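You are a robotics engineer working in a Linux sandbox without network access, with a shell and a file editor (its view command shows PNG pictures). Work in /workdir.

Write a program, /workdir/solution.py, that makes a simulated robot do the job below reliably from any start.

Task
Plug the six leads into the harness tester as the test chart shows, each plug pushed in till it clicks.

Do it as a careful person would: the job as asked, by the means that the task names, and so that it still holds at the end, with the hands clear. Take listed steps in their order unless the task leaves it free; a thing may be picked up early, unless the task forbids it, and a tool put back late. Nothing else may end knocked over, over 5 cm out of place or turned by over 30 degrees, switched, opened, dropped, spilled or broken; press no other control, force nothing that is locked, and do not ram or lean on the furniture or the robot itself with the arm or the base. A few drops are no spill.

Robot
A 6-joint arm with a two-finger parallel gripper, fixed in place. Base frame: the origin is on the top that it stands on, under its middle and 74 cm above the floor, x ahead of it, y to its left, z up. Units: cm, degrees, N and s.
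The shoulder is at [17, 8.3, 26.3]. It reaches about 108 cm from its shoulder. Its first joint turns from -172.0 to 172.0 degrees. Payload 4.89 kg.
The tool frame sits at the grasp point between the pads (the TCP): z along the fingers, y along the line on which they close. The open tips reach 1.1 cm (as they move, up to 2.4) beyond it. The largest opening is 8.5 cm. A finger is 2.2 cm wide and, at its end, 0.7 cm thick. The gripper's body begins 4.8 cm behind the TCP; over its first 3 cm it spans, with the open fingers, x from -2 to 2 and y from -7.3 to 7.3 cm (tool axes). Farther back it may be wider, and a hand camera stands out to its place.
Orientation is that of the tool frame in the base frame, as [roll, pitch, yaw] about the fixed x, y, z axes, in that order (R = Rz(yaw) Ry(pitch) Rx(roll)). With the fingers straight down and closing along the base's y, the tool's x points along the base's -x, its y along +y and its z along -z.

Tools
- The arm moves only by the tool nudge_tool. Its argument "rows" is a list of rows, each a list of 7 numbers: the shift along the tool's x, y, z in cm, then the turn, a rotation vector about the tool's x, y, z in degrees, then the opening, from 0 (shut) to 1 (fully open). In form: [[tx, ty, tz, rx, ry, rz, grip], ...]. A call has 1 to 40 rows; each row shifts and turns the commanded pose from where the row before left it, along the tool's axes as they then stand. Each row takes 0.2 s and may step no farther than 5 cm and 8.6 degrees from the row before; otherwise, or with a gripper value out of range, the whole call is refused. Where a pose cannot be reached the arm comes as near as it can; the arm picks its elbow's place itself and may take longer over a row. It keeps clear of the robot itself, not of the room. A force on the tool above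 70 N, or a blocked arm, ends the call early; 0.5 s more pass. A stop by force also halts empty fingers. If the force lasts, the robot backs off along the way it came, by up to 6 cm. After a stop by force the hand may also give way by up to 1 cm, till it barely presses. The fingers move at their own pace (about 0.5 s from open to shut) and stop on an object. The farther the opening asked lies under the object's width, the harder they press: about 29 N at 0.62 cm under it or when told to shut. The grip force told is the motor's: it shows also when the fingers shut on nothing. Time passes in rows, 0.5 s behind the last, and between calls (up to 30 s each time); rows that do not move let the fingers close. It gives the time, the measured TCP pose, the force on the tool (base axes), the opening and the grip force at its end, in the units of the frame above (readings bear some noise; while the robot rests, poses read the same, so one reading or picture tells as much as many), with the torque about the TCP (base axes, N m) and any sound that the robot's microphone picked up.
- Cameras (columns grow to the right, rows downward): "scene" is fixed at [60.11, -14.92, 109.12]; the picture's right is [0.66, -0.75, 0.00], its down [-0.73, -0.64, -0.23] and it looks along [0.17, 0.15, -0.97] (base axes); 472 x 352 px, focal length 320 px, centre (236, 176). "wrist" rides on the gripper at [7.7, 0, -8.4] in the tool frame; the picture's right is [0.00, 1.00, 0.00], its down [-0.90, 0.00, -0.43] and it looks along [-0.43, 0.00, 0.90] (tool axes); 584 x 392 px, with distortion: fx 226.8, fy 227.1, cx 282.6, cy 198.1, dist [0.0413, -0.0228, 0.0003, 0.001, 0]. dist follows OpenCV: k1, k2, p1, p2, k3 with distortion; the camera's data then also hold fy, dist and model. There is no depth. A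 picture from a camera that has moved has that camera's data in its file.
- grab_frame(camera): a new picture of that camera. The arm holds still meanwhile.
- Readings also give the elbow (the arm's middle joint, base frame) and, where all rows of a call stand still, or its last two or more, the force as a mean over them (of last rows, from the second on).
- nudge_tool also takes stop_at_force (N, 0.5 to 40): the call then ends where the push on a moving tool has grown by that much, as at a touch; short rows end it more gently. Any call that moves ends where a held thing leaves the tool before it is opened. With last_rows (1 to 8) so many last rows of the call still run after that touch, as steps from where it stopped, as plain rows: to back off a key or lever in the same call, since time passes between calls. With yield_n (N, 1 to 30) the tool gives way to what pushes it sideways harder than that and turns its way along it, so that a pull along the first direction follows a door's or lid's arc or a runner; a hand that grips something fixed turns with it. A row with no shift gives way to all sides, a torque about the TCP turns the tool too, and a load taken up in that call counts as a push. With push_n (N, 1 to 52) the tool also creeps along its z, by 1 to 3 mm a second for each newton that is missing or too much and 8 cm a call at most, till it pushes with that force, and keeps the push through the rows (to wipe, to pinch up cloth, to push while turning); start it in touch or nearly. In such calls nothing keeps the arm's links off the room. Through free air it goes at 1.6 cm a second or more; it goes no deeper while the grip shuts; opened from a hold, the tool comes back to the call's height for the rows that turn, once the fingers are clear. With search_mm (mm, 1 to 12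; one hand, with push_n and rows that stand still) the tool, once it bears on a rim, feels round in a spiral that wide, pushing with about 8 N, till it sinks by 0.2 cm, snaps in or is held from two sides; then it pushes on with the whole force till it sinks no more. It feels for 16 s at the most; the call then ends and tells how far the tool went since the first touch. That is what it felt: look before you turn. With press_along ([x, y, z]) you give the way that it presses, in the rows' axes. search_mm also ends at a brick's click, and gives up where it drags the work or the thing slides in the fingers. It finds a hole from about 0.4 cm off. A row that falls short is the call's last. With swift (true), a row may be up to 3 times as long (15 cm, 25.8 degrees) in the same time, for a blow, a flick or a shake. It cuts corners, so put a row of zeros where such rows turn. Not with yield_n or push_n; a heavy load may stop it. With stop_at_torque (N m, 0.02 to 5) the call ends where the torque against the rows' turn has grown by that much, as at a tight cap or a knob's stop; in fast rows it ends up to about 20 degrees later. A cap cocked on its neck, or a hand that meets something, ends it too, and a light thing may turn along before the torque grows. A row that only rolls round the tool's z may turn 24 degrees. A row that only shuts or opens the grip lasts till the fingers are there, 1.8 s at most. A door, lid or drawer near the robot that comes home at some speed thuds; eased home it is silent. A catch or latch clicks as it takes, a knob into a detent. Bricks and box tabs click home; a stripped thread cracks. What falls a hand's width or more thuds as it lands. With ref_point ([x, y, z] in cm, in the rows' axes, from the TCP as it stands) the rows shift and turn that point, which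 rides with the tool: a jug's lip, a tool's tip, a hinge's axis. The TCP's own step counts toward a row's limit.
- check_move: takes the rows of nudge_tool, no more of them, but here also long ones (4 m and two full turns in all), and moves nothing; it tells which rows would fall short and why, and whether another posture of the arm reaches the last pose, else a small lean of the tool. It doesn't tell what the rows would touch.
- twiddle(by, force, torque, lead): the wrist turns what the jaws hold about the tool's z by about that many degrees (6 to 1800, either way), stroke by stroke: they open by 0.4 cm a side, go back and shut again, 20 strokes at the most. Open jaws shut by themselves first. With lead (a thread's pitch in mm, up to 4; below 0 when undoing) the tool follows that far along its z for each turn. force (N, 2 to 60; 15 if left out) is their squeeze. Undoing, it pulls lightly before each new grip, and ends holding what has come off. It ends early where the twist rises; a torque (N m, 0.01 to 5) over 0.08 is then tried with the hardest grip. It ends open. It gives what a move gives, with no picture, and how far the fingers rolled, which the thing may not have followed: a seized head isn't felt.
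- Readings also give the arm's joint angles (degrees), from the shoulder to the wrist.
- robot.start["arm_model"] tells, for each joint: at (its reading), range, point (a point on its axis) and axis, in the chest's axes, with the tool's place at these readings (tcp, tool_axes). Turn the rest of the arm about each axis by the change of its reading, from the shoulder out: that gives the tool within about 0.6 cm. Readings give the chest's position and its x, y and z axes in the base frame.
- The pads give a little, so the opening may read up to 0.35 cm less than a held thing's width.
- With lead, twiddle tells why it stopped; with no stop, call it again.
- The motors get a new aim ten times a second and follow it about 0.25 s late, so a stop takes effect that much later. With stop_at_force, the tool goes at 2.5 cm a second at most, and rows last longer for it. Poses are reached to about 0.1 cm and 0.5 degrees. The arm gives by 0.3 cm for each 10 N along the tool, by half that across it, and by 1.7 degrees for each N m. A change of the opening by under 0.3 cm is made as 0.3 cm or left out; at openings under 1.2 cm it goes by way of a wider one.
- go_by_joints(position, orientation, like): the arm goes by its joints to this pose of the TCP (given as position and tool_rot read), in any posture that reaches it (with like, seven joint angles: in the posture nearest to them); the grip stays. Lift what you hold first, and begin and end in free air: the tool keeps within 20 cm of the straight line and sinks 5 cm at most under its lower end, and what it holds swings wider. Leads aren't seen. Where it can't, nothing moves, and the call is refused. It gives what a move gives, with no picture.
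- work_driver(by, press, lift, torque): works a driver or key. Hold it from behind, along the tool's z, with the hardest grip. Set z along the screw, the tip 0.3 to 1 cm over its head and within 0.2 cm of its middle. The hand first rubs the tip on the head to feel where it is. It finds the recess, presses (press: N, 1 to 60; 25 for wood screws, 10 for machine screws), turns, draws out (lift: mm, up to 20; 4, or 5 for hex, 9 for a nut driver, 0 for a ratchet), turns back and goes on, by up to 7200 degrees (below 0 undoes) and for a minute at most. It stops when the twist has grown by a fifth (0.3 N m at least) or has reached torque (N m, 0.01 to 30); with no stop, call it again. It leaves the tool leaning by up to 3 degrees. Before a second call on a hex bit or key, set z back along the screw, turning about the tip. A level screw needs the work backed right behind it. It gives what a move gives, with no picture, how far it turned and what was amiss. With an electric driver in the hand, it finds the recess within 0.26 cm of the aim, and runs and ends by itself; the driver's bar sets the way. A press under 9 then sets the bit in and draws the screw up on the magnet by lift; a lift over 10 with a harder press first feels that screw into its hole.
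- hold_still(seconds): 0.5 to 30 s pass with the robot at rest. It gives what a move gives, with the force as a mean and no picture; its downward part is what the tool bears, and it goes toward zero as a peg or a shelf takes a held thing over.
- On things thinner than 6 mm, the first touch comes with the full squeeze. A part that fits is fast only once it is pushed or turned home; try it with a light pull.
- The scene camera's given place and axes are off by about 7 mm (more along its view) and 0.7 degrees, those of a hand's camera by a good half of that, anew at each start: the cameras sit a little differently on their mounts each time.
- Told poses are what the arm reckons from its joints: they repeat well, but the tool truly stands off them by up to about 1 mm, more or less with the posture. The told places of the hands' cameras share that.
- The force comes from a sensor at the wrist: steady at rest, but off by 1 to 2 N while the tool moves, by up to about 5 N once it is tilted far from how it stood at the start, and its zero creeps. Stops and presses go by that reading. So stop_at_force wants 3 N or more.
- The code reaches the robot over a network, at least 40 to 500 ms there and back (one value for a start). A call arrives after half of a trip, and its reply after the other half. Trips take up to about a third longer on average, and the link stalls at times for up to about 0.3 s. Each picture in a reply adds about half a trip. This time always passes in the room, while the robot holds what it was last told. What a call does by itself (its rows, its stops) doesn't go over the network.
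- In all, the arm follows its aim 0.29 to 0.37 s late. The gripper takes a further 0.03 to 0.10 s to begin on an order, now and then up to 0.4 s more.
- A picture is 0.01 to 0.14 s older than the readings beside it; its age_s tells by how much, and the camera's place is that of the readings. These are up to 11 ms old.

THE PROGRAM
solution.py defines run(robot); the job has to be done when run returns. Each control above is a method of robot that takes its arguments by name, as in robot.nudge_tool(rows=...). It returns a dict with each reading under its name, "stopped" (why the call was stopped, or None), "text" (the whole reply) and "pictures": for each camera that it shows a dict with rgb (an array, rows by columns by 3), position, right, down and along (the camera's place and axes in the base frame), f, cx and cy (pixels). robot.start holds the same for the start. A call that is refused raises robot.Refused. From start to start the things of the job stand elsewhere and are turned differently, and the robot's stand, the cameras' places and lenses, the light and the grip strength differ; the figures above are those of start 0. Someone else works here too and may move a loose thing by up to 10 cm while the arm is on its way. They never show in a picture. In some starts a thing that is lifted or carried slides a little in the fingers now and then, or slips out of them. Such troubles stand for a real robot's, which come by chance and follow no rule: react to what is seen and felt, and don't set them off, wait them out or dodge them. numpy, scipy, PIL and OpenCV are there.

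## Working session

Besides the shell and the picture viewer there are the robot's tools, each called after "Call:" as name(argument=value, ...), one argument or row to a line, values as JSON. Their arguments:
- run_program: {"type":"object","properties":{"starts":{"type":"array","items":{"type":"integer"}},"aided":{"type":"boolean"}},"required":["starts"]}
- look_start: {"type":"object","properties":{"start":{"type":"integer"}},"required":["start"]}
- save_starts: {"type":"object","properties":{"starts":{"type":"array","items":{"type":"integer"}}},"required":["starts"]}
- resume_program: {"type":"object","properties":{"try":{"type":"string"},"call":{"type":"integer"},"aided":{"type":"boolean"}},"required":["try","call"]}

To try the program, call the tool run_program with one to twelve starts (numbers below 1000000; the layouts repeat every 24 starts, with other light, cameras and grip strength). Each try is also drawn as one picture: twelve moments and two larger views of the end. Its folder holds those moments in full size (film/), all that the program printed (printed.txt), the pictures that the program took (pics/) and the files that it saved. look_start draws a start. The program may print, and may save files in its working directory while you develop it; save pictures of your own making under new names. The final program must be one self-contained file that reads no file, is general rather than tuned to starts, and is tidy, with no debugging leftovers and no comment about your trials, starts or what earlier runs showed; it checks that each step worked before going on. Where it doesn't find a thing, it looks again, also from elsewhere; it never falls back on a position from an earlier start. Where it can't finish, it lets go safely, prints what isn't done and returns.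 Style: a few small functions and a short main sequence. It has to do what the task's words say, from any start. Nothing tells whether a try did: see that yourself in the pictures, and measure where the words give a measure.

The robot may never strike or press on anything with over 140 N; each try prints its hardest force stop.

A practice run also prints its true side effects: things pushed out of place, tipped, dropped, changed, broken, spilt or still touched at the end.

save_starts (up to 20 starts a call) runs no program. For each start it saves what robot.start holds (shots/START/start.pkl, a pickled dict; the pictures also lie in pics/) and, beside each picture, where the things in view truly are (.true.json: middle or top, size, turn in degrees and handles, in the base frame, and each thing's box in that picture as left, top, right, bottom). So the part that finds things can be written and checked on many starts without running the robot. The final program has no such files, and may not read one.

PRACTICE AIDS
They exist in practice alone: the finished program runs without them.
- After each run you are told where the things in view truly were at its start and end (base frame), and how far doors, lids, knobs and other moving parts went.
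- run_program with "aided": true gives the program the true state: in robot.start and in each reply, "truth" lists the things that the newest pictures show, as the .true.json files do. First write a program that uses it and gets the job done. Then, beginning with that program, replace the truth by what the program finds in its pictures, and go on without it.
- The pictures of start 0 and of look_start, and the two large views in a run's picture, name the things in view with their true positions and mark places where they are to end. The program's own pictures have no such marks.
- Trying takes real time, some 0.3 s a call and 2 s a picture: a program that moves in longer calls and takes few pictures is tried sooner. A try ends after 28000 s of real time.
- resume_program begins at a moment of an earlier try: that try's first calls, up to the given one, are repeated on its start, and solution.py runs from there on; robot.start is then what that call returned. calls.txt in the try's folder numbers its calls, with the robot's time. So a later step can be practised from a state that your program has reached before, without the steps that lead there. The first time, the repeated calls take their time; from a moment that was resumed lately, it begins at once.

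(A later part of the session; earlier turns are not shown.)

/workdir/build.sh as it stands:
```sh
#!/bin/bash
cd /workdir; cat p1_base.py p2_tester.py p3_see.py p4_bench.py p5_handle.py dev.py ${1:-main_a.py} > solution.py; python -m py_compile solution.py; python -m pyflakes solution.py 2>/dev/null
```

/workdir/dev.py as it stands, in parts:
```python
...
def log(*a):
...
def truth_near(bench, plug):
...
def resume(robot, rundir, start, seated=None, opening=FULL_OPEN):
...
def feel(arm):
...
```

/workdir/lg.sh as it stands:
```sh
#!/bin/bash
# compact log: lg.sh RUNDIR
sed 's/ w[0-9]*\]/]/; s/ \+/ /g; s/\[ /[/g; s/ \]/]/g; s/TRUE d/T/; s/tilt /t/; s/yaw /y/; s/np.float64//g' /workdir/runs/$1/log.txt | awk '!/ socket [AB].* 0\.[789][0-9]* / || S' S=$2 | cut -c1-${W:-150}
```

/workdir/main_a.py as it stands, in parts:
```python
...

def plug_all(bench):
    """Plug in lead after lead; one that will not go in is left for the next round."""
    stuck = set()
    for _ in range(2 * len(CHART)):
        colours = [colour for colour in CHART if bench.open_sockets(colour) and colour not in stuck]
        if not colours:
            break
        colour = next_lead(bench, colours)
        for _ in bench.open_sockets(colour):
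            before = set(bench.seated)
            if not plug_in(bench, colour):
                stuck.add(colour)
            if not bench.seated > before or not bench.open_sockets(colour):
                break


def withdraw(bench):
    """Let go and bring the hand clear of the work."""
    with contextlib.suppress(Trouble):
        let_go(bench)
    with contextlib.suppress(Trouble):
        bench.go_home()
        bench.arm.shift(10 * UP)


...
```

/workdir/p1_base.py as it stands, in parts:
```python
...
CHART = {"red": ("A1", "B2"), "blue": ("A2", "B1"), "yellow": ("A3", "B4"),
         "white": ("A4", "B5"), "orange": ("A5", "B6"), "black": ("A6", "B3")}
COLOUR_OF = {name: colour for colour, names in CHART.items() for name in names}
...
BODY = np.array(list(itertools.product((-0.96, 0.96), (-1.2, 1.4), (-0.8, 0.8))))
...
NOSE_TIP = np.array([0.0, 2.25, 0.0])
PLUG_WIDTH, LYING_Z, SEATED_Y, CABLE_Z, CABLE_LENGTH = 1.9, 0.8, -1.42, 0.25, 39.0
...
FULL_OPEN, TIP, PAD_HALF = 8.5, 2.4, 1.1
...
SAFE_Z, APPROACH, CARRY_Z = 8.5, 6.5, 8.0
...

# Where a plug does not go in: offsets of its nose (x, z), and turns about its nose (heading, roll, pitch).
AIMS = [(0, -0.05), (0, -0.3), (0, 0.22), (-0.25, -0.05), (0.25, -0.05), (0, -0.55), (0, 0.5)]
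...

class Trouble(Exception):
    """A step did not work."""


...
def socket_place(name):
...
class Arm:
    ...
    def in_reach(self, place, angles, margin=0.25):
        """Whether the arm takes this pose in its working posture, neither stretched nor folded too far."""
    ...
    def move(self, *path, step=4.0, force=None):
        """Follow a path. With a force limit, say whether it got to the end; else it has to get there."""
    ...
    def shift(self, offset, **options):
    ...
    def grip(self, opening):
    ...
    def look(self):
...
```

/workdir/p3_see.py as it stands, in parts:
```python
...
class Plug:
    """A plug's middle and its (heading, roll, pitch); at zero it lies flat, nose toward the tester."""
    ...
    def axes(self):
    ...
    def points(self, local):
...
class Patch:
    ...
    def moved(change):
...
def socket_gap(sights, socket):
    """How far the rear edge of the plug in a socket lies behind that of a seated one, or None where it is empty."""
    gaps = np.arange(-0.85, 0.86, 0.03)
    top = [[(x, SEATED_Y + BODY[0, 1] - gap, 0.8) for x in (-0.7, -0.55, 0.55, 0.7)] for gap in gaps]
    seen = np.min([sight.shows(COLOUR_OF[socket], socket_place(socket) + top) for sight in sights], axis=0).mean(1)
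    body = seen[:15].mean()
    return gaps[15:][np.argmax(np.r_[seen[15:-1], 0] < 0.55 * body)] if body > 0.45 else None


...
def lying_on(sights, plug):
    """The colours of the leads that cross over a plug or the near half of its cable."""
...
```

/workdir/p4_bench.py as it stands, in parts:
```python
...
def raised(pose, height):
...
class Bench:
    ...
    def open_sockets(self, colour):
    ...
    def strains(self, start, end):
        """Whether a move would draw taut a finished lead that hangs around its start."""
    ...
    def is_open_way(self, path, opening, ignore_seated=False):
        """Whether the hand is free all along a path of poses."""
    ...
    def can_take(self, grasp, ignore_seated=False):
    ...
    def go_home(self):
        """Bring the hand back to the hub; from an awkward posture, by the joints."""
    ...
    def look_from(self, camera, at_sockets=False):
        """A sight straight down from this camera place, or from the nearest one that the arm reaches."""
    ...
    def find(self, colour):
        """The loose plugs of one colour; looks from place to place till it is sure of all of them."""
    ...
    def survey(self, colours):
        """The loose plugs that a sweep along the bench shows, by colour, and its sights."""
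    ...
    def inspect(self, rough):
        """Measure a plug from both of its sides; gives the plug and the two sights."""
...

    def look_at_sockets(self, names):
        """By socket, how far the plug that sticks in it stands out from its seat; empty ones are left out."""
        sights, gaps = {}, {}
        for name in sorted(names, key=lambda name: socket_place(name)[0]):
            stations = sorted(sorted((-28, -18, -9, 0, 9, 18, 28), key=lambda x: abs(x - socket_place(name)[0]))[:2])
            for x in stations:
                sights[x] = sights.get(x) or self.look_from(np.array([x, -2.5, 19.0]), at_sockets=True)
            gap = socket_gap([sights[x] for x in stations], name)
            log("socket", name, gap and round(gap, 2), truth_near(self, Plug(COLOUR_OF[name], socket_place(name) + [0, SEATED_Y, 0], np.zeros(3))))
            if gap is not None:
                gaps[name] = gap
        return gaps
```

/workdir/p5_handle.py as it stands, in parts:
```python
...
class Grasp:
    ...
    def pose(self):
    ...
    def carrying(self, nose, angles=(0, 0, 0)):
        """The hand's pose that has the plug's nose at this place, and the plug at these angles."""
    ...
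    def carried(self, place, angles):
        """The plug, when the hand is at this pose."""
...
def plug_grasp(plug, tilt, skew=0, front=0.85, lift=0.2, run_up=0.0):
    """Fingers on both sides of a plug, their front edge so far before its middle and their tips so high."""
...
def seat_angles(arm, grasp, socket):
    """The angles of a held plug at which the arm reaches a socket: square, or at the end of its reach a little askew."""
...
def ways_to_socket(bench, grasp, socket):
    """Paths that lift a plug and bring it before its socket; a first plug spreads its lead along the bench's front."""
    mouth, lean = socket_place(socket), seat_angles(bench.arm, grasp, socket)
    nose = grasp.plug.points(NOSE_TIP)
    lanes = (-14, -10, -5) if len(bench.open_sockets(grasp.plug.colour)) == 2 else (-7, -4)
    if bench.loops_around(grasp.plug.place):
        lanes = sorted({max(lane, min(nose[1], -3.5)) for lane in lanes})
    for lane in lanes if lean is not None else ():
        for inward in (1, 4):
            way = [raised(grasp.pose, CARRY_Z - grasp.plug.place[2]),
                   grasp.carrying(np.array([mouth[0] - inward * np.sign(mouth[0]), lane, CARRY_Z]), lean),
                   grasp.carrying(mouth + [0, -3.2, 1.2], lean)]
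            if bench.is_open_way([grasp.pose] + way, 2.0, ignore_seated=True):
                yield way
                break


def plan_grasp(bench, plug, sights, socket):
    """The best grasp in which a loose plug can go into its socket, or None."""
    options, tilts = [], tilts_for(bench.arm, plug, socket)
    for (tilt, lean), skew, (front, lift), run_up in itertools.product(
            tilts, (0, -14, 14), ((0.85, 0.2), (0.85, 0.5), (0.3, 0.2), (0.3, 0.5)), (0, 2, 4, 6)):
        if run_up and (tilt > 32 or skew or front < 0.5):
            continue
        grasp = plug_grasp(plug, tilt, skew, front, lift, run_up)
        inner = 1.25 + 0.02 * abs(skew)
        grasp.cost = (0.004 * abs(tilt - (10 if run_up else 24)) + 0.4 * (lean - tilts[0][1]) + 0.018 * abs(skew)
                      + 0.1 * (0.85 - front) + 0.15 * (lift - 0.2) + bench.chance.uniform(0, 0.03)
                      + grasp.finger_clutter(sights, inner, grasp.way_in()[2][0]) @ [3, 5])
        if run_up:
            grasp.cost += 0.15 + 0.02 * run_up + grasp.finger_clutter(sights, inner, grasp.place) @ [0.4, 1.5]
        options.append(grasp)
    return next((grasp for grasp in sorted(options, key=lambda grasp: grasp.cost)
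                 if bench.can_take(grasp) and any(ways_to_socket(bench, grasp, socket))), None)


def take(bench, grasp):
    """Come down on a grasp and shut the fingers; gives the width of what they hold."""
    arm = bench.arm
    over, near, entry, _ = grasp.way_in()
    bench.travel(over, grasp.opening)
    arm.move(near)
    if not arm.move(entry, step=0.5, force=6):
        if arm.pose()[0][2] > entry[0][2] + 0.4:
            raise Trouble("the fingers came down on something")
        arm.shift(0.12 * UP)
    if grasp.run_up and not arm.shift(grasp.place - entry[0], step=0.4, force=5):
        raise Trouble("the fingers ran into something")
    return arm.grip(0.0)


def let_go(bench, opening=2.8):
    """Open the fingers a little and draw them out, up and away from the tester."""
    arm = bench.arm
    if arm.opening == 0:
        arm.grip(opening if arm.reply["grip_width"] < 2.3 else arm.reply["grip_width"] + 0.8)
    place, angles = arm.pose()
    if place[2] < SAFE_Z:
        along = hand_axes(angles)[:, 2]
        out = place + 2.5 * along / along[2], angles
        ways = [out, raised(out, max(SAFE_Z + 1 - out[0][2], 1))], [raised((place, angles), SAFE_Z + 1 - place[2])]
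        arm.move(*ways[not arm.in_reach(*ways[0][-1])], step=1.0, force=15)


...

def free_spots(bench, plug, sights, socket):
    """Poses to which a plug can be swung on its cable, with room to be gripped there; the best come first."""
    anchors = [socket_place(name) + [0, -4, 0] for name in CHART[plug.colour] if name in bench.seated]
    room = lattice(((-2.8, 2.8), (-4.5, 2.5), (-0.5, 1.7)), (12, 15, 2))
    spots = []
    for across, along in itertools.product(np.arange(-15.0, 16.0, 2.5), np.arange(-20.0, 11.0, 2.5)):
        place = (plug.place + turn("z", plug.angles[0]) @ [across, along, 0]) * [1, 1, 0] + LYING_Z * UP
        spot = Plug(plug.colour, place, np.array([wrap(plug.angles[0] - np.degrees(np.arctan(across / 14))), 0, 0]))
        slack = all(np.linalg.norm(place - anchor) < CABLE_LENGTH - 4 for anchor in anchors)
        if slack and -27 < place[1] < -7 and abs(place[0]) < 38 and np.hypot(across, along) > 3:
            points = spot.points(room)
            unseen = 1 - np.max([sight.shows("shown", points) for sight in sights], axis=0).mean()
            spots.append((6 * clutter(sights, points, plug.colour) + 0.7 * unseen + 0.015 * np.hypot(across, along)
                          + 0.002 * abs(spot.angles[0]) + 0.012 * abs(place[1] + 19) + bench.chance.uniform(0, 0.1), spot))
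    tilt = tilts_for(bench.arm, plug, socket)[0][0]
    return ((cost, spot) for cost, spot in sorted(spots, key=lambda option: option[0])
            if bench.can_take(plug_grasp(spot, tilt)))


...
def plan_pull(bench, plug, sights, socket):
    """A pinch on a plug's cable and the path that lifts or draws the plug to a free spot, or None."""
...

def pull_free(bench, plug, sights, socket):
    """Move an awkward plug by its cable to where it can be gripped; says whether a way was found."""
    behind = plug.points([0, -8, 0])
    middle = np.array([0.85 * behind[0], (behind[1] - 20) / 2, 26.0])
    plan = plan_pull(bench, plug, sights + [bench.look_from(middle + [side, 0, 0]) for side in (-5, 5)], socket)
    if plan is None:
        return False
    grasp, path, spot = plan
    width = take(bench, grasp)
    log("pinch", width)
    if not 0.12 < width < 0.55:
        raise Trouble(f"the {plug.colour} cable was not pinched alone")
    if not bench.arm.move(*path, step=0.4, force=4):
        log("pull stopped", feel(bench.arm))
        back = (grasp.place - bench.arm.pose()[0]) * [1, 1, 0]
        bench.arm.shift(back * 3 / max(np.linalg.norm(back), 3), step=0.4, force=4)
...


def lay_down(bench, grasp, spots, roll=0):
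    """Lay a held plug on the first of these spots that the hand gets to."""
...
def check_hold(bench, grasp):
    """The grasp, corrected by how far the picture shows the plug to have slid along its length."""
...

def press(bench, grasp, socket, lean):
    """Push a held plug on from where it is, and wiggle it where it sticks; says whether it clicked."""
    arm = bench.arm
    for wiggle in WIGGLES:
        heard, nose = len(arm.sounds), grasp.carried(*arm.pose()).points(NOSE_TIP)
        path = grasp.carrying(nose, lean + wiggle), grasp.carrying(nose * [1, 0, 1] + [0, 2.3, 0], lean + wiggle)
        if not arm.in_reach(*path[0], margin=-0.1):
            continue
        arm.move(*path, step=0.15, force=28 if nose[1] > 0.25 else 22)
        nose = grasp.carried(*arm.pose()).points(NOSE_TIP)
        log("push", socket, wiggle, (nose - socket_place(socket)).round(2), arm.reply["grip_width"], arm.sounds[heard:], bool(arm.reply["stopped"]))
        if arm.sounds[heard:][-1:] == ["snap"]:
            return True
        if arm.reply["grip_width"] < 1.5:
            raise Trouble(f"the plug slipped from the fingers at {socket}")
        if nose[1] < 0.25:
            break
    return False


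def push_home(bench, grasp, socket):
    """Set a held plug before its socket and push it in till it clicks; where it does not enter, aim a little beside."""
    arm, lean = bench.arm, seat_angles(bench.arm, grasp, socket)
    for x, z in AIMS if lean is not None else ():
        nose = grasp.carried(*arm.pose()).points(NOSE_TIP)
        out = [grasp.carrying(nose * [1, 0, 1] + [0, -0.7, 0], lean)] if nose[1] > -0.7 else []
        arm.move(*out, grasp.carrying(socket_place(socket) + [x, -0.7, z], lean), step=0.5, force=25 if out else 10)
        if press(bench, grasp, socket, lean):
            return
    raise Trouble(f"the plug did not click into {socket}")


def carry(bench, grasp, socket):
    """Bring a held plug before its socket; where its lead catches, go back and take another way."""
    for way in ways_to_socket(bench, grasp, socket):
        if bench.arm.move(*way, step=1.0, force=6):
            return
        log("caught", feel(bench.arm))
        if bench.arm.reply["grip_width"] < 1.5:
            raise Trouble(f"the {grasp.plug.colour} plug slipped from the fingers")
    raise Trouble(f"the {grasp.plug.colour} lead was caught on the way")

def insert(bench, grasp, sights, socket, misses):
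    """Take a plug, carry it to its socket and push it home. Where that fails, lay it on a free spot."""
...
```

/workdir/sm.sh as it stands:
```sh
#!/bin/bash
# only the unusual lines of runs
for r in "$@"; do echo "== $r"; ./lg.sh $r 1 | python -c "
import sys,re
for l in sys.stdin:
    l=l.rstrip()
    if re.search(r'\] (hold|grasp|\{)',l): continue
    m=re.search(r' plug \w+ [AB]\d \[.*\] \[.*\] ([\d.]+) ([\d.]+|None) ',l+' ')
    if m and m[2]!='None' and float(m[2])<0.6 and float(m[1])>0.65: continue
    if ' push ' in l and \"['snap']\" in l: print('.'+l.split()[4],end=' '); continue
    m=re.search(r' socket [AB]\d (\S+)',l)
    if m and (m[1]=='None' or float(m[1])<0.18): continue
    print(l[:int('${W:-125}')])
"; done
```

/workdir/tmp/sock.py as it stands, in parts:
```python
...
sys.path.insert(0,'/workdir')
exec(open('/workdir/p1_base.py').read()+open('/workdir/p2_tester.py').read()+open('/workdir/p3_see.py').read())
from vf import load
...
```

```bash
cd /workdir
sed -i "s/    print(l\[:int/    if ' push ' in l: print(l.split()[0][1:] if '(0, 0, 0)' in l else '', re.search(r'\\\\) \\\\[\\\\S+ (\\\\S+)',l)[1],end=' '); continue\n    print(l[:int/" sm.sh; W=105 ./sm.sh 020_start5 2>/dev/null| sed -n '18,24p' | cut -c1-200; W=105 ./sm.sh 020_start4 2>/dev/null| sed -n '4,32p' | cut -c1-200
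```

```text
 1.03  1.04 c204 1.11  1.21  1.07 [c207 f58 t411] stopped: stopped in row 6: the force on the tool passed its limit at 72 N (the readings a
 1.12 c209 1.14  1.19  1.05  1.17 [c212 f58 t429] failed the plug did not click into B6
[c213 f58 t432] TROUBLE the plug did not click into B6
[c235 f66 t468] failed the orange plug lies on its side or edge
[c235 f66 t468] lay down [-8.3 -13.2 0.8] [82. 0. 0.] -35
[c237 f66 t479] TROUBLE the orange plug lies on its side or edge
.A5 [c277 f81 t554] plug orange B6 [17.32 -6.16 1.15] [-74.1 0. -6.8] 0.89 1.49 T[0.18 0.03 0.15] y101 t85 z
[c191 f49 t407] lay down [-32.8 -10.1 0.8] [-8. 0. 0.] 0
[c194 f49 t428] TROUBLE the plug did not click into B1
[c211 f56 t451] plug blue B1 [-29.21 -10.34 0.8] [-37.2 0. 0.] 0.88 0.63 T[0.09 0.04 0.] y-37 t90 z [0.0,
[c215 f58 t456] pull blue 0.5 0.25 [-32.4 -14.6 2.5] [-8. 0. 5.] lift 4.0 to [-28.7 -13.8 0.8] [-47. 0. 0
[c219 f58 t465] pinch 0.39
[c228 f61 t482] plug blue B1 [-30.19 -12.85 0.8] [-29.7 0. 0.] 0.82 0.71 T[0.07 0.04 0.] y-29 t90 z [0.0,
.B1 c257 0.12 c259 -0.09 c261 -0.08 c263 -0.05 .A2 [c297 f83 t635] plug red A1 [5.34 -12.94 0.8] [37.6 0. 0.] 0.79 1.14 T[-0.06 -0.13 0.] y39 t90 z [0.0, 1.
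[c301 f85 t641] pull red 0.72 0.4 [12.2 -23.1 2.5] [30. 0. 5.] lift 0.7 to [4.9 -16.4 0.8] [48. 0. 0.]
[c305 f85 t650] pinch 0.37
[c332 f97 t698] plug red A1 [6.25 -15.14 0.8] [33.8 0. 0.] 0.81 0.95 T[0.04 -0.03 0.] y34 t90 z [0.0, 1.6
[c336 f97 t708] TROUBLE the red plug is not square in the fingers
[c375 f113 t770] TROUBLE the red plug is not square in the fingers
[c410 f129 t827] plug red A1 [4.41 -12.78 0.8] [21.8 0. 0.] 0.84 0.6 T[0.07 -0.09 0.] y23 t90 z [0.0, 1.6
[c415 f130 t834] failed the red plug lies on its side or edge
[c415 f130 t834] lay down [1.6 -10.6 0.8] [18. 0. 0.] 0
[c416 f130 t834] stopped: stopped in row 4: the held thing left the tool; the commanded pose is now the m
[c416 f130 t837] TROUBLE the red plug lies on its side or edge
[c451 f146 t887] plug red B2 [6.85 -11.13 0.8] [46.1 0. 0.] 0.6 0.33 T[0.13 -0.04 0.] y46 t90 z [0.0, 1.6
.B2 [c472 f153 t928] plug red A1 [0.65 -5.03 0.8] [5.2 0. 0.] 0.65 1.4 T[0.13 -0.05 0.] y5 t90 z [0.0, 1.6]
[c476 f155 t934] pull red 0.53 0.22 [1.2 -10.3 2.5] [9. 0. 5.] lift 0.7 to [3.4 -7.3 0.8] [-5. 0. 0.]
[c480 f155 t941] pinch 0.37
[c493 f160 t959] plug red A1 [1.33 -5.67 0.8] [8.4 0. 0.] 0.56 1.16 T[0.14 0. 0.] y9 t90 z [0.0, 1.6]
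[c499 f161 t968] ['heard: pop']
[c499 f161 t971] caught p[1.62 -7.85 7.34] a[8.2 -0.2 50.1] F[-1.2 0.8 0.4] T[-0.2 -0.06 -0.01] w1.89 ['h
[c499 f161 t971] failed the red lead was caught on the way
[c499 f161 t971] lay down [4.5 -10.3 0.8] [-2. 0. 0.] 0
[c501 f161 t979] TROUBLE the red lead was caught on the way
[c522 f170 t1002] socket B6 0.83 T[-0.23 -0.23 -0.05] y-7 t90 z [3.8, 5.4]
[c522 f170 t1002] TROUBLE the plug in B6 could not be gripped
```

```bash
cd /workdir && for r in 2 3; do W=100 ./sm.sh 020_start$r 2>/dev/null| grep -v "lay down\|pinch\|failed" | sed -n '1,15p' | cut -c1-170; done
```

```text
== 020_start2
.A1 .B2 .A6 c103 0.76 .B3 [c134 f48 t284] plug orange B6 [-2.76 -14.21 0.8] [-27.6 0. 0.] 0.86 1.09 T[-0.1 -0.06 0.] y-28 t90
[c138 f50 t289] pull orange 0.64 0.23 [-5.6 -19.9 2.5] [-24. 0. 5.] lift 4.0 to [-10.5 -7.4 0.8] [8.
[c169 f62 t354] plug orange B6 [-6.26 -10.1 1.44] [-43.2 0. -20.4] 0.72 1.19 T[-0.21 0.22 -0.24] y-3
[c176 f63 t374] caught p[-6.65 -10.35 9.56] a[-43.4 0.3 11.8] F[1. 1.7 -1.9] T[0.07 0.02 0.04] w0.28
[c176 f63 t374] TROUBLE the orange plug slipped from the fingers
[c210 f79 t426] plug orange B6 [-6.85 -13.12 0.8] [-54.6 0. 0.] 0.64 0.61 T[-0.01 -0.06 0.] y-54 t90
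[c216 f80 t436] ['heard: pop']
[c216 f80 t442] caught p[-5.17 -14.33 9.91] a[-48.9 0.1 31.7] F[0.2 -0.1 -0.2] T[0.01 0.04 0.01] w1.
.B6 [c249 f94 t508] plug orange A5 [5.83 -7.35 1.65] [49.1 0. -29.5] 0.85 2.58 T[0. -0.02 -0.05] y49 t58
[c257 f96 t522] TROUBLE the orange plug is not square in the fingers
[c270 f101 t540] plug orange A5 [6.04 -5.55 1.31] [42.5 -0. -19.4] 0.82 None T[-0.01 -0.01 -0.01] y4
[c274 f103 t546] pull orange 3.07 2.39 [18.4 -14. 2.5] [79. 0. 5.] lift 0.7 to [0.2 -17.7 0.8] [84.
[c277 f103 t555] TROUBLE the fingers came down on something
[c289 f108 t573] plug orange A5 [6.26 -5.51 1.25] [45. -0. -18.5] 0.83 None T[-0.03 -0.05 -0.05] y45
== 020_start3
.A1 .B2 c84 0.4  0.37  0.32  0.36  0.35 c90 -0.08 c92 -0.1 c94 -0.08 .B6 [c110 f32 t226] caught p[-8.77 -4.04 5.93] a[35.5 0.1 42.3] F[0.8 -1.5 0.5] T[0.07 0.08 0.09] w1.
[c113 f32 t235] TROUBLE the orange lead was caught on the way
c135 0.58 .A5 [c168 f54 t322] plug black A6 [18.57 -6.93 0.8] [-4.1 0. 0.] 0.62 0.9
[c172 f54 t330] TROUBLE the fingers ran into something
[c206 f70 t373] plug black A6 [18.22 -7.33 0.8] [-4.7 0. 0.] 0.59 0.9
.A6 [c224 f75 t412] plug black B3 [23.81 -7.04 0.8] [-55. 0. 0.] 0.65 0.17
[c230 f76 t421] ['heard: pop']
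[c230 f76 t431] caught p[11.66 -7.03 8.34] a[-0.3 -0.1 22.1] F[0.6 0.5 -0.4] T[-0.01 0.09 0.06] w1.9
c234 -2.08 c236 -0.1 c238 -0.1 .B3 .A3 .B4 .B5 .A4 [c356 f117 t709] caught p[-29.15 -3.44 9.74] a[-5.8 0. 50.] F[0.1 -1.1 0.3] T[0.05 0.12 0.22] w1.88
[c357 f117 t715] caught p[-29.3 -2.74 9.81] a[-5.7 0. 50.1] F[-0.9 -0.5 0.5] T[0.01 0.12 0.2] w1.88
[c360 f117 t726] TROUBLE the blue lead was caught on the way
.B1 .A2 [c433 f144 t866] TROUBLE no loose orange plug was found
[c458 f156 t902] TROUBLE no loose orange plug was found
[c483 f168 t938] TROUBLE no loose orange plug was found
```

```bash
cd /workdir
cat > main_x.py <<'EOF'
def run(robot):
    arm, bench = resume(robot, '017_start2', 2, ['A1', 'B2'], 8.5)
    mouth = socket_place('B6')
    plug = Plug('orange', np.array([6.55, -12.5, 0.8]), np.array([-9.7, 0, 0]))
    grasp = plug_grasp(plug, 42)
    take(bench, grasp)
    arm.move(raised(grasp.pose, 7), grasp.carrying(mouth + [-3, -8, 3], (-7, 0, 0)), grasp.carrying(mouth + [0, -3, 1], (-7, 0, 0)), step=1.0)
    seat = Plug('orange', mouth + [0, SEATED_Y, 0], np.zeros(3))
    def T():
        arm.look(); return truth_near(bench, seat)[5:45]
    for lean, f, x, lean2 in [((-6.2, 0, 0), 15, 0, (-4.2, -2.1, 0)), ((-4.2, -2.1, 0), 12, 0.1, (-4.2, -2.1, 0)), ((-5.2, -1, 0), 15, -0.15, (0, -6.5, 0)), ((-6.2, 0, 0), 20, 0.1, (-6.2, 0, 0))]:
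        arm.sounds.clear()
        arm.move(grasp.carrying(mouth + [x, -0.6, -0.15], lean), step=0.5, force=25)
        arm.move(grasp.carrying(mouth + [x, 2.3, -0.15], lean), step=0.15, force=f)
        n = grasp.carried(*arm.pose()).points(NOSE_TIP) - mouth
        print(lean, n.round(2), arm.sounds, feel(arm)[40:], T())
        arm.grip(2.4)
        print('  open', arm.sounds, T())
        pusher = plug_grasp(seat, 42, front=-1.2, lift=-0.67)
        arm.move(pusher.carrying(mouth + [0, n[1] - 0.6, 0], lean2), step=0.5, force=8)
        arm.grip(1.2)
        print('  behind', arm.sounds, T())
        arm.move(pusher.carrying(mouth + [0, 2.0, 0], lean2), step=0.15, force=20)
        print('  pushed', (pusher.carried(*arm.pose()).points(NOSE_TIP) - mouth).round(2), arm.sounds, feel(arm)[40:], T())
        arm.shift([0, -0.8, 0], step=0.5, force=20)
        arm.grip(2.8)
        arm.move(grasp.carrying(mouth + [0, 0.83, 0], (-4.2, -2.1, 0)), step=0.5, force=8)
        arm.grip(0)
        arm.shift([0, -2, 0], step=0.5, force=35)
        grasp = check_hold(bench, grasp)
EOF
./build.sh main_x.py
```

```text
(no output)
```

Call:
resume_program(
  try="017_start2",
  call=183,
  aided=true,
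)

```text
start 2: the program crashed; ended at 459 s after 21 calls; force stops 0; side effects: none; picture: runs/021_start2/film.png
truly, at the start (base frame, cm): red lead middle [83.2, 3.5, 0.3]; red plug middle [80.1, 15.5, 0.8], turned 1.0 degrees; red plug middle [85.7, 15.7, 0.8], turned 1.0 degrees; blue lead middle [35.6, 2.6, 0.3]; blue plug middle [39.5, 14.4, 0.8], turned -31.0 degrees; blue plug middle [44.3, 11.5, 0.8], turned -31.0 degrees; yellow lead middle [97.0, -11.2, 0.3]; yellow plug middle [94.9, 1.0, 0.8], turned -3.0 degrees; yellow plug middle [100.5, 0.7, 0.8], turned -3.0 degrees; white lead middle [65.4, -7.1, 0.5]; white plug middle [57.6, 2.6, 0.8], turned 27.0 degrees; white plug middle [62.8, 5.1, 0.8], turned 25.0 degrees; orange lead middle [65.2, -3.7, 0.4]; orange plug middle [70.4, 7.5, 0.8], turned -37.0 degrees; orange plug middle [74.9, 4.1, 0.8], turned -37.0 degrees; black lead middle [97.7, 2.7, 0.4]
truly, at the end (base frame, cm): red lead middle [67.6, 9.9, 2.6]; red plug middle [83.7, 18.1, 4.5], turned 0.0 degrees; blue lead middle [35.6, 2.6, 0.3]; blue plug middle [44.3, 11.5, 0.8], turned -31.0 degrees; yellow lead middle [97.0, -11.2, 0.3]; white lead middle [74.9, 0.3, 0.4]; white plug middle [62.3, 0.0, 0.8], turned 76.0 degrees; white plug middle [63.9, 5.1, 0.8], turned 82.0 degrees; orange lead middle [86.2, 4.2, 0.4]; orange plug middle [98.5, 17.2, 0.8], turned -33.0 degrees; black lead middle [97.7, 2.7, 0.4]; black plug middle [98.5, 12.9, 0.8], turned 9.0 degrees; black plug middle [104.1, 13.8, 0.8], turned 9.0 degrees; test chart middle [72.1, 42.4, 18.5], turned 1.0 degrees
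(-6.2, 0, 0) [-0.05  0.1  -0.25] [] [ 1.4 -1.8 -1. ] T[0.13 0.17 0.17] w1.88 [] d[-0.29 -1.02 -0.25] yaw -6 tilt 87 z [3
  open [] d[-2.09 -0.92 -3.85] yaw -33 tilt 90 z [
  behind [] d[-2.09 -0.92 -3.85] yaw -33 tilt 90 z [
  pushed [0.03 2.02 0.02] [] [ 1.  0. -1.] T[0.15 0.09 0.11] w1.2 [] d[-2.09 -0.92 -3.85] yaw -33 tilt 90 z [
Traceback (most recent call last):
  File "solution.py", line 1256, in run
    grasp = check_hold(bench, grasp)
  File "solution.py", line 1009, in check_hold
    raise Trouble(f"the {plug.colour} plug is not in its place between the fingers")
<run_path>.Trouble: the orange plug is not in its place between the fingers
```

```bash
cd /workdir && python - <<'EOF'
s=open('/workdir/main_x.py').read()
s=s.replace('''        arm.move(grasp.carrying(mouth + [x, -0.6, -0.15], lean), step=0.5, force=25)
        arm.move(grasp.carrying(mouth + [x, 2.3, -0.15], lean), step=0.15, force=f)
        n = grasp.carried(*arm.pose()).points(NOSE_TIP) - mouth
''','''        for z in (-0.05, -0.25, 0.15, -0.1, -0.4):
            arm.move(grasp.carrying(mouth + [x, -0.6, z], lean), step=0.5, force=25)
            arm.move(grasp.carrying(mouth + [x, 2.3, z], lean), step=0.15, force=f)
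            n = grasp.carried(*arm.pose()).points(NOSE_TIP) - mouth
            if n[1] > 0.3: break
            print('   miss', n.round(2))
''').replace("((-6.2, 0, 0), 15, 0,","((-6.2, 0, 0), 20, 0,").replace("12, 0.1","18, 0.1").replace("15, -0.15","20, -0.1").replace("feel(arm)[40:]","''")
open('/workdir/main_x.py','w').write(s)
EOF
./build.sh main_x.py
```

```text
(no output)
```

Call:
resume_program(
  try="017_start2",
  call=183,
  aided=true,
)

```text
start 2: the program ran to its end; ended at 541 s after 73 calls; force stops 0; side effects: ht orange b is still touched; picture: runs/022_start2/film.png
truly, at the start (base frame, cm): red lead middle [83.2, 3.5, 0.3]; red plug middle [80.1, 15.5, 0.8], turned 1.0 degrees; red plug middle [85.7, 15.7, 0.8], turned 1.0 degrees; blue lead middle [35.6, 2.6, 0.3]; blue plug middle [39.5, 14.4, 0.8], turned -31.0 degrees; blue plug middle [44.3, 11.5, 0.8], turned -31.0 degrees; yellow lead middle [97.0, -11.2, 0.3]; yellow plug middle [94.9, 1.0, 0.8], turned -3.0 degrees; yellow plug middle [100.5, 0.7, 0.8], turned -3.0 degrees; white lead middle [65.4, -7.1, 0.5]; white plug middle [57.6, 2.6, 0.8], turned 27.0 degrees; white plug middle [62.8, 5.1, 0.8], turned 25.0 degrees; orange lead middle [65.2, -3.7, 0.4]; orange plug middle [70.4, 7.5, 0.8], turned -37.0 degrees; orange plug middle [74.9, 4.1, 0.8], turned -37.0 degrees; black lead middle [97.7, 2.7, 0.4]
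truly, at the end (base frame, cm): red lead middle [67.6, 9.9, 2.6]; red plug middle [83.7, 18.1, 4.5], turned 0.0 degrees; blue lead middle [35.6, 2.6, 0.3]; blue plug middle [44.3, 11.5, 0.8], turned -31.0 degrees; yellow lead middle [97.0, -11.2, 0.3]; white lead middle [75.1, 0.8, 0.4]; white plug middle [62.3, 0.0, 0.8], turned 79.0 degrees; white plug middle [64.0, 5.2, 0.8], turned 84.0 degrees; orange lead middle [87.8, 4.0, 1.4]; orange plug middle [100.4, 16.1, 4.6], turned -3.0 degrees; black lead middle [97.7, 2.7, 0.4]; black plug middle [98.5, 12.9, 0.8], turned 9.0 degrees; black plug middle [104.1, 13.8, 0.8], turned 9.0 degrees; test chart middle [72.1, 42.4, 18.5], turned 1.0 degrees
(-6.2, 0, 0) [-0.05  0.57 -0.11] []  d[-0.29 -0.42 -0.05] yaw -6 tilt 91 z [3
  open [] d[-0.29 -0.52 -0.15] yaw -5 tilt 92 z [3
  behind [] d[-0.29 -0.52 -0.15] yaw -5 tilt 92 z [3
  pushed [-0.03  0.35  0.02] []  d[-0.29 -0.52 -0.05] yaw -6 tilt 91 z [3
   miss [ 0.15  0.04 -0.04]
   miss [ 0.11 -0.03 -0.29]
(-4.2, -2.1, 0) [-0.05  0.61  0.02] []  d[-0.19 -0.32 -0.05] yaw -4 tilt 90 z [3
  open [] d[-0.19 -0.32 -0.05] yaw -4 tilt 90 z [3
  behind [] d[-0.19 -0.32 -0.05] yaw -4 tilt 90 z [3
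  pushed [ 0.04  0.71 -0.03] ['snap']  d[-0.19 -0.12 -0.05] yaw -3 tilt 90 z [3
(-5.2, -1, 0) [-0.02  0.61 -0.02] []  d[-0.19 -0.22 -0.05] yaw -4 tilt 90 z [3
  open [] d[-0.19 -0.22 -0.05] yaw -4 tilt 90 z [3
  behind [] d[-0.19 -0.32 -0.05] yaw -2 tilt 90 z [3
  pushed [ 0.    0.78 -0.  ] ['snap']  d[-0.09 -0.02 -0.05] yaw -2 tilt 90 z [3
(-6.2, 0, 0) [-0.03  0.35  0.05] []  d[-0.29 -0.52 -0.05] yaw -5 tilt 90 z [3
  open [] d[-0.29 -0.52 -0.05] yaw -5 tilt 91 z [3
  behind [] d[-0.29 -0.52 -0.05] yaw -5 tilt 91 z [3
  pushed [-0.04  0.5  -0.  ] ['snap']  d[-0.19 -0.12 -0.05] yaw -4 tilt 90 z [3
```

```bash
cd /workdir
for r in 2 3 4 5; do ./lg.sh 020_start$r 1 | grep -A1 " reseat " | grep -v "^--" | paste - - | sed 's/\[c[0-9]* f[0-9]* t[0-9]*\]//g' | cut -c1-100 | head -5; done; python seat.py runs/020_start5 | sed 's/np.float64//g' | grep "A1\|B6" | cut -c1-70 | head; ./lg.sh 020_start5 1 | grep "socket A1\|socket B6" | cut -c1-80
```

```text
 reseat B2 1.92 []	 push B2 (0, 0, 0) [-0.07 1. 0.24] 1.88 [] True
 reseat A5 1.92 []	 push A5 (0, 0, 0) [-0.05 0.91 -0.04] 1.88 [] True
 reseat A3 1.92 []	 push A3 (0, 0, 0) [-0.05 0.83 0.04] 1.88 [] True
 reseat A5 1.92 []	 push A5 (0, 0, 0) [-0.02 0.87 -0.01] 1.92 [] True
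 reseat A6 1.92 []	 push A6 (0, 0, 0) [-0.05 1.11 0.08] 1.88 [] True
f024.pkl 74 A1 red ((-1.5), (4.7), 0, 87)
f058.pkl 177 A1 red ((-1.5), (4.6), 2, 89)
f089.pkl 309 B6 orange ((-1.4), (4.6), -3, 90)
{'A1': 'f147.pkl', 'B2': 'f147.pkl', 'A5': 'f147.pkl', 'B6': 'f147.pkl
[c46 f16 t72] socket A1 None T[25.61 -13.82 -3.85] y17 t90 z [0.0, 1.6]
[c120 f40 t215] socket B6 None T[-28.6 -3.32 -3.85] y14 t90 z [0.0, 1.6]
[c145 f48 t257] socket B6 None T[-30.8 -3.63 -3.85] y9 t91 z [0.0, 1.7]
[c224 f62 t446] socket B6 None T[-1.3 -1.51 -3.35] y-49 t85 z [-0.1, 2.7]
[c248 f70 t497] socket B6 None T[-0.9 -1.91 -3.35] y143 t84 z [-0.1, 2.7]
[c483 f142 t1044] socket A1 0.05 T[0.2 -0.04 -0.05] y3 t90 z [3.8, 5.4]
[c493 f147 t1054] socket B6 0.11 T[-0. -0. -0.05] y-3 t90 z [3.8, 5.4]
```

```bash
cd /workdir && cp p5_handle.py old/p5_handle_v4.py
python - <<'EOF'
s=open('/workdir/p5_handle.py').read()
def swap(start,end,new):
    global s
    a=s.index(start); b=s.index(end) if end else len(s)
    s=s[:a]+new+s[b:]
def rep(a,b):
    global s
    assert a in s,a
    s=s.replace(a,b)
swap('    for lane in lanes if lean','def plan_grasp','''    lifted = raised(grasp.pose, CARRY_Z - grasp.plug.place[2])
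    clear = lifted[0] - [0, max(nose[1] + 3.0, 0), 0], lifted[1]
    for lane in lanes if lean is not None else ():
        for inward in (1, 4):
            way = [lifted, clear, grasp.carrying(np.array([mouth[0] - inward * np.sign(mouth[0]), lane, CARRY_Z]), lean),
                   grasp.carrying(mouth + [0, -3.2, 1.2], lean)]
            if bench.is_open_way([grasp.pose] + way, 2.0, ignore_seated=True):
                yield way
                break


''')
rep('''def take(bench, grasp):
    """Come down on a grasp and shut the fingers; gives the width of what they hold."""''','''def take(bench, grasp, opening=0.0):
    """Come down on a grasp and shut the fingers; gives the width of what they hold."""''')
rep("    return arm.grip(0.0)\n","    return arm.grip(opening)\n")
rep("    if arm.opening == 0:\n","    if arm.opening <= 1:\n")
rep('''+ 0.002 * abs(spot.angles[0]) + 0.012 * abs(place[1] + 19) + bench.chance.uniform(0, 0.1), spot))''',
'''+ 0.002 * abs(spot.angles[0]) + 0.012 * abs(place[1] + 19) + bench.chance.uniform(0, 0.1)
                          + 0.8 * max(hides(colour, spot) for colour in CHART if colour != plug.colour), spot))''')
swap('def pull_free','    if plan is None','''def pull_free(bench, plug, sights, socket):
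    """Move an awkward plug by its cable to where it can be gripped; says whether a way was found."""
    plan = plan_pull(bench, plug, sights + bench.look_behind(plug), socket)
''')
swap('def press(','def carry(','''def press(bench, grasp, socket, lean):
    """Push a held plug at its socket, and rock it where it sticks; says whether it clicked, and how deep it went."""
    arm = bench.arm
    for pitch in (0, 6, -6):
        heard, nose = len(arm.sounds), grasp.carried(*arm.pose()).points(NOSE_TIP)
        angles = lean + [0, 0, pitch]
        arm.move(grasp.carrying(nose, angles), grasp.carrying(nose * [1, 0, 1] + [0, 2.3, 0], angles), step=0.15, force=22)
        depth = grasp.carried(*arm.pose()).points(NOSE_TIP)[1]
        log("push", socket, (0, 0, pitch), (grasp.carried(*arm.pose()).points(NOSE_TIP) - socket_place(socket)).round(2), arm.reply["grip_width"], arm.sounds[heard:], bool(arm.reply["stopped"]))
        if arm.sounds[heard:][-1:] == ["snap"]:
            return True, depth
        if arm.reply["grip_width"] < 1.5 or depth > 1.2:
            raise Trouble(f"the plug gave way in the fingers at {socket}")
        if depth < 0.25 or not arm.reply["stopped"]:
            break
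    return False, depth


def is_wedged(arm):
    """Whether the held plug resists a small move to the side."""
    start = arm.pose()
    free = arm.shift([-0.6 * np.sign(start[0][0]), 0, 0], step=0.1, force=6)
    arm.move(start, step=0.2, force=20)
    return not free


def push_home(bench, grasp, socket):
    """Get a held plug into its socket, aiming a little beside where it does not enter; says whether it clicked."""
    arm, lean = bench.arm, seat_angles(bench.arm, grasp, socket)
    for x, z in AIMS if lean is not None else ():
        nose = grasp.carried(*arm.pose()).points(NOSE_TIP)
        out = [grasp.carrying(nose * [1, 0, 1] + [0, -0.7, 0], lean)] if nose[1] > -0.7 else []
        arm.move(*out, grasp.carrying(socket_place(socket) + [x, -0.7, z], lean), step=0.5, force=25 if out else 10)
        clicked, depth = press(bench, grasp, socket, lean)
        if clicked or depth > 0.38 and is_wedged(arm):
            return clicked
    raise Trouble(f"the plug did not enter {socket}")


''')
swap('def insert(',None,'''def pick_up(bench, grasp, misses):
    """Take a plug; gives the grasp as it came out, and whether the plug is square in the fingers."""
    width = take(bench, grasp)
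    log("grasp", grasp.angles.round(1), grasp.opening, "run-up", grasp.run_up, round(grasp.cost, 2), width)
    is_square = abs(width - PLUG_WIDTH) < 0.085 + 0.03 * misses
    if not 1.45 < width < 2.5 or not is_square and not misses:
        raise Trouble(f"the {grasp.plug.colour} plug is not square in the fingers")
    return check_hold(bench, grasp), is_square


def set_aside(bench, grasp, sights, socket):
    """Lay a held plug on a free spot; one that lay on its side is rolled over on the way."""
    spots = (spot for _, spot in free_spots(bench, grasp.plug, sights, socket)
             if not bench.strains(grasp.plug.place, spot.place))
    roll = bench.chance.choice((-35, 35)) if bench.arm.reply["grip_width"] < 1.78 else 0
    lay_down(bench, grasp, [*itertools.islice(spots, 2), grasp.plug], roll)
    let_go(bench)


def insert(bench, grasp, sights, socket, misses):
    """Take a plug, carry it to its socket and push it home. Where that fails, lay it on a free spot."""
    grasp, is_square = pick_up(bench, grasp, misses)
    try:
        if not is_square:
            raise Trouble(f"the {grasp.plug.colour} plug lies on its side or edge")
        carry(bench, grasp, socket)
        grasp = check_hold(bench, grasp)
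        clicked = push_home(bench, grasp, socket)
    except Trouble as trouble:
        log("failed", trouble)
        set_aside(bench, grasp, sights, socket)
        raise
    let_go(bench)
    if clicked:
        bench.seated.add(socket)
    else:
        reseat(bench, socket)


# ---------------------------------------------------------------- plugs that stick in their sockets

def grasp_in_socket(bench, socket, gap, from_behind=False):
    """A grasp on a plug that stands so far out of its socket: on its sides, or behind its shoulders."""
    for roll, tilt in itertools.product((0, -3.5, 3.5, -7, 7, -9, 9), (32, 42, 22)):
        plug = Plug(COLOUR_OF[socket], socket_place(socket) + [0, SEATED_Y - gap, 0], np.array([0.0, roll, 0.0]))
        behind = {"front": BODY[0, 1], "lift": LYING_Z - 2 * PAD_HALF * np.sin(np.radians(tilt))}
        grasp = plug_grasp(plug, tilt, **behind if from_behind else {})
        if bench.can_take(grasp, ignore_seated=True) and bench.arm.in_reach(grasp.place + [0, 1.5, 0], grasp.angles):
            return grasp
    raise Trouble(f"the plug in {socket} is out of reach")


def tamp(bench, socket):
    """Push the plug in a socket on from behind, a fingertip on each side of its cable; says whether it clicked."""
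    arm, heard = bench.arm, len(bench.arm.sounds)
    take(bench, grasp_in_socket(bench, socket, 1.1, from_behind=True), opening=1.0)
    arm.shift([0, 2.5, 0], step=0.15, force=24)
    log("tamp", socket, arm.sounds[heard:], feel(arm)[:22])
    arm.shift([0, -0.9, 0], step=0.5, force=24)
    let_go(bench)
    return "snap" in arm.sounds[heard:]


def reseat(bench, socket):
    """Push home a plug that sticks short of its seat; one that stays stuck is drawn out for a new try."""
    clicked = socket in bench.seated
    bench.seated.discard(socket)
    for _ in range(3):
        clicked |= tamp(bench, socket)
        gap = bench.look_at_sockets([socket]).get(socket)
        if gap is None:
            return
        if clicked and gap < FLUSH:
            return bench.seated.add(socket)
    grasp = grasp_in_socket(bench, socket, gap)
    if abs(take(bench, grasp) - PLUG_WIDTH) < 0.25:
        lay_down(bench, grasp, [Plug(grasp.plug.colour, np.array([0.8 * grasp.place[0], -12, LYING_Z]), np.zeros(3))])
    raise Trouble(f"the plug did not click into {socket}")


def check_sockets(bench, names):
    """Look at some sockets, and push home the plugs that stick in them short of the click; says whether all was well."""
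    gaps = bench.look_at_sockets(names)
    doubtful = [name for name in names if name not in bench.seated or gaps.get(name, np.inf) > FLUSH]
    bench.seated -= set(doubtful) - set(gaps)
    for name in [name for name in doubtful if name in gaps]:
        try:
            reseat(bench, name)
        except Trouble as trouble:
            log("TROUBLE", trouble)
            let_go(bench)
    return not doubtful


# ---------------------------------------------------------------- what to do next

def pair_ends(plugs, sockets):
    """Each loose plug with its socket, the left one with A; the one that spreads the lead more comes first."""
    if len(sockets) == 1 or len(plugs) == 1:
        return {min(sockets, key=lambda name: abs(socket_place(name)[0] - plugs[0].place[0])): plugs[0]}
    right = sum(plug.axes[:, 0] for plug in plugs) + [0.3, 0, 0]
    left, right = sorted(plugs, key=lambda plug: plug.place @ right)
    spreads = [abs(socket_place(name)[0] - other.place[0]) for name, other in zip(sockets, (right, left))]
    return dict([(sockets[0], left), (sockets[1], right)][::1 if spreads[0] > spreads[1] else -1])


def handle(bench, wanted, aside, tries=9):
    """Plug in the plug for a socket, or only set it aside; an awkward one is freed first. Says whether it went on."""
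    colour, seated, pulls, misses = COLOUR_OF[wanted], set(bench.seated), 0, 0
    for attempt in range(tries):
        try:
            ends = pair_ends(bench.find(colour), bench.open_sockets(colour))
            socket = sorted(ends, key=lambda name: name != wanted)[attempt // 4 % len(ends)]
            plug, sights = bench.inspect(ends[socket])
            grasp = plan_grasp(bench, plug, sights, socket)
            log("plug", colour, socket, plug.place.round(2), plug.angles.round(1), round(plug.match, 2), grasp and round(grasp.cost, 2), truth_near(bench, plug))
            awkward = grasp is None or grasp.cost > 0.75 + 0.4 * pulls or misses > 2 * pulls + 1
            pulls += awkward
            if awkward and pull_free(bench, plug, sights, socket):
                if aside:
                    return True
            elif grasp and aside:
                sights += bench.look_behind(plug)
                set_aside(bench, pick_up(bench, grasp, misses)[0], sights, socket)
                return True
            elif grasp:
                insert(bench, grasp, sights, socket, misses)
        except Trouble as trouble:
            log("TROUBLE", trouble)
            misses += 1
            let_go(bench)
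            bench.go_home()
            check_sockets(bench, bench.open_sockets(colour))
        if "pop" in bench.arm.sounds:
            check_sockets(bench, COLOUR_OF)
            bench.arm.sounds.clear()
        if bench.seated != seated:
            return True
    return False


def first_lead(bench, found, sights):
    """The first lead of the order that takes begun and upper ones first and hangs the fewest over loose plugs."""
    above = {colour: set().union(*(lying_on(sights, plug) for plug in plugs)) for colour, plugs in found.items()}
    cost = {(early, late): (late in above[early]) + sum(hides(early, plug) for plug in found[late])
            + 0.4 * (len(bench.open_sockets(late)) == 1) for early in found for late in found}
    log({colour: ([(*p.place[:2].round().astype(int).tolist(), round(p.angles[0])) for p in plugs], *above[colour]) for colour, plugs in found.items()})
    return min(itertools.permutations(found), key=lambda order: sum(cost[pair] for pair in itertools.combinations(order, 2)))[0]


def next_step(bench, colours, movable):
    """The socket whose plug is next, and whether it is only set aside. No lead is hung over a plug that can be moved."""
    found, sights = bench.survey(colours)
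    lead = first_lead(bench, found, sights)
    loose = sum(found.values(), [])
    in_the_way = [plug for plug in loose if plug.colour in movable - {lead} and hides(lead, plug) > 0.5]
    colour = max(in_the_way, key=lambda plug: hides(lead, plug)).colour if in_the_way else lead
    sockets = bench.open_sockets(colour)
    if len(sockets) == 1 or not found[colour]:
        return sockets[0], colour != lead and len(sockets) == 1
    ends = pair_ends(found[colour], sockets)

    def drawback(socket):
        covered = sum(is_beneath(socket, plug) for plug in loose if plug is not ends[socket])
        return covered - 0.6 * any(plug is ends[socket] for plug in in_the_way)

    return min(ends, key=drawback), False
''')
rep('''def free_spots(''','''def is_beneath(socket, plug):
    return plug.place[1] > -8 and abs(plug.place[0] - socket_place(socket)[0]) < 5


def hides(colour, plug):
    """How much a lead, once it hangs between its sockets, is in the way of a loose plug."""
    left, right = (socket_place(name)[0] for name in CHART[colour])
    x = np.linspace(left, right, 41)
    y = -4 - 0.43 * np.sqrt(CABLE_LENGTH ** 2 - (right - left) ** 2) * (1 - abs(np.linspace(-1, 1, 41)) ** 1.5)
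    near = np.clip(1.6 - np.hypot(x - plug.place[0], y - plug.place[1]).min() / 3.5, 0, 1)
    inside = left < plug.place[0] < right and plug.place[1] > np.interp(plug.place[0], x, y)
    return max(near, inside, 1.3 * any(is_beneath(name, plug) for name in CHART[colour]))


def free_spots(''')
open('/workdir/p5_handle.py','w').write(s)

s=open('/workdir/p4_bench.py').read()
rep('''    def look_at_sockets(''','''    def look_behind(self, plug):
        """Two wide sights of the bench behind a plug and toward the front."""
        behind = plug.points([0, -8, 0])
        middle = np.array([0.85 * behind[0], (behind[1] - 20) / 2, 26.0])
        return [self.look_from(middle + [side, 0, 0]) for side in (-5, 5)]

    def look_at_sockets(''')
open('/workdir/p4_bench.py','w').write(s)
s=open('/workdir/p3_see.py').read()
rep("for x in (-0.7, -0.55, 0.55, 0.7)]","for x in np.linspace(-1.3, 1.3, 27)]")
rep("< 0.55 * body)] if body > 0.45","< 0.7 * body)] if body > 0.4")
open('/workdir/p3_see.py','w').write(s)
s=open('/workdir/p1_base.py').read()
swap("# Where a plug does not go in","class Trouble",'''# Offsets (x, z) at which a plug is aimed till it enters, and how far a seated plug may seem to stand out.
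AIMS = [(0, -0.05), (0, -0.3), (0, 0.22), (-0.25, -0.05), (0.25, -0.05), (0, -0.55), (0, 0.5)]
FLUSH = 0.22
ROUNDS, STEPS = 3, 26


''')
open('/workdir/p1_base.py','w').write(s)
s=open('/workdir/main_a.py').read()
swap('def plug_all','def withdraw','''def plug_all(bench):
    """Plug in one plug after the other; a lead that will not go in is left for the next round."""
    stuck, set_aside_so_far = set(), []
    for _ in range(STEPS):
        colours = [colour for colour in CHART if bench.open_sockets(colour) and colour not in stuck]
        if not colours:
            break
        socket, aside = next_step(bench, colours, {colour for colour in colours if set_aside_so_far.count(colour) < 3})
        log("STEP", socket, "aside" * aside)
        set_aside_so_far += [COLOUR_OF[socket]] * aside
        if not handle(bench, socket, aside):
            stuck.add(COLOUR_OF[socket])


''')
open('/workdir/main_a.py','w').write(s)
EOF
./build.sh; python tmp/sock.py runs/016_start8 runs/016_start10 runs/017_start3 | sed 's/[()]//g; s/T\[[^]]*\]//g' | grep -o '[AB][1-6][-0-9.None]*' | cut -c3- | sort -n | uniq -c | tr '\n' ';'
```

```text
      4 -0.07;     17 -0.04;     16 -0.01;     22 None;     43 0.02;     60 0.05;     35 0.08;      9 0.11;      4 0.14;      3 0.17;      4 0.29;      1 0.5;      1 0.53;
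```

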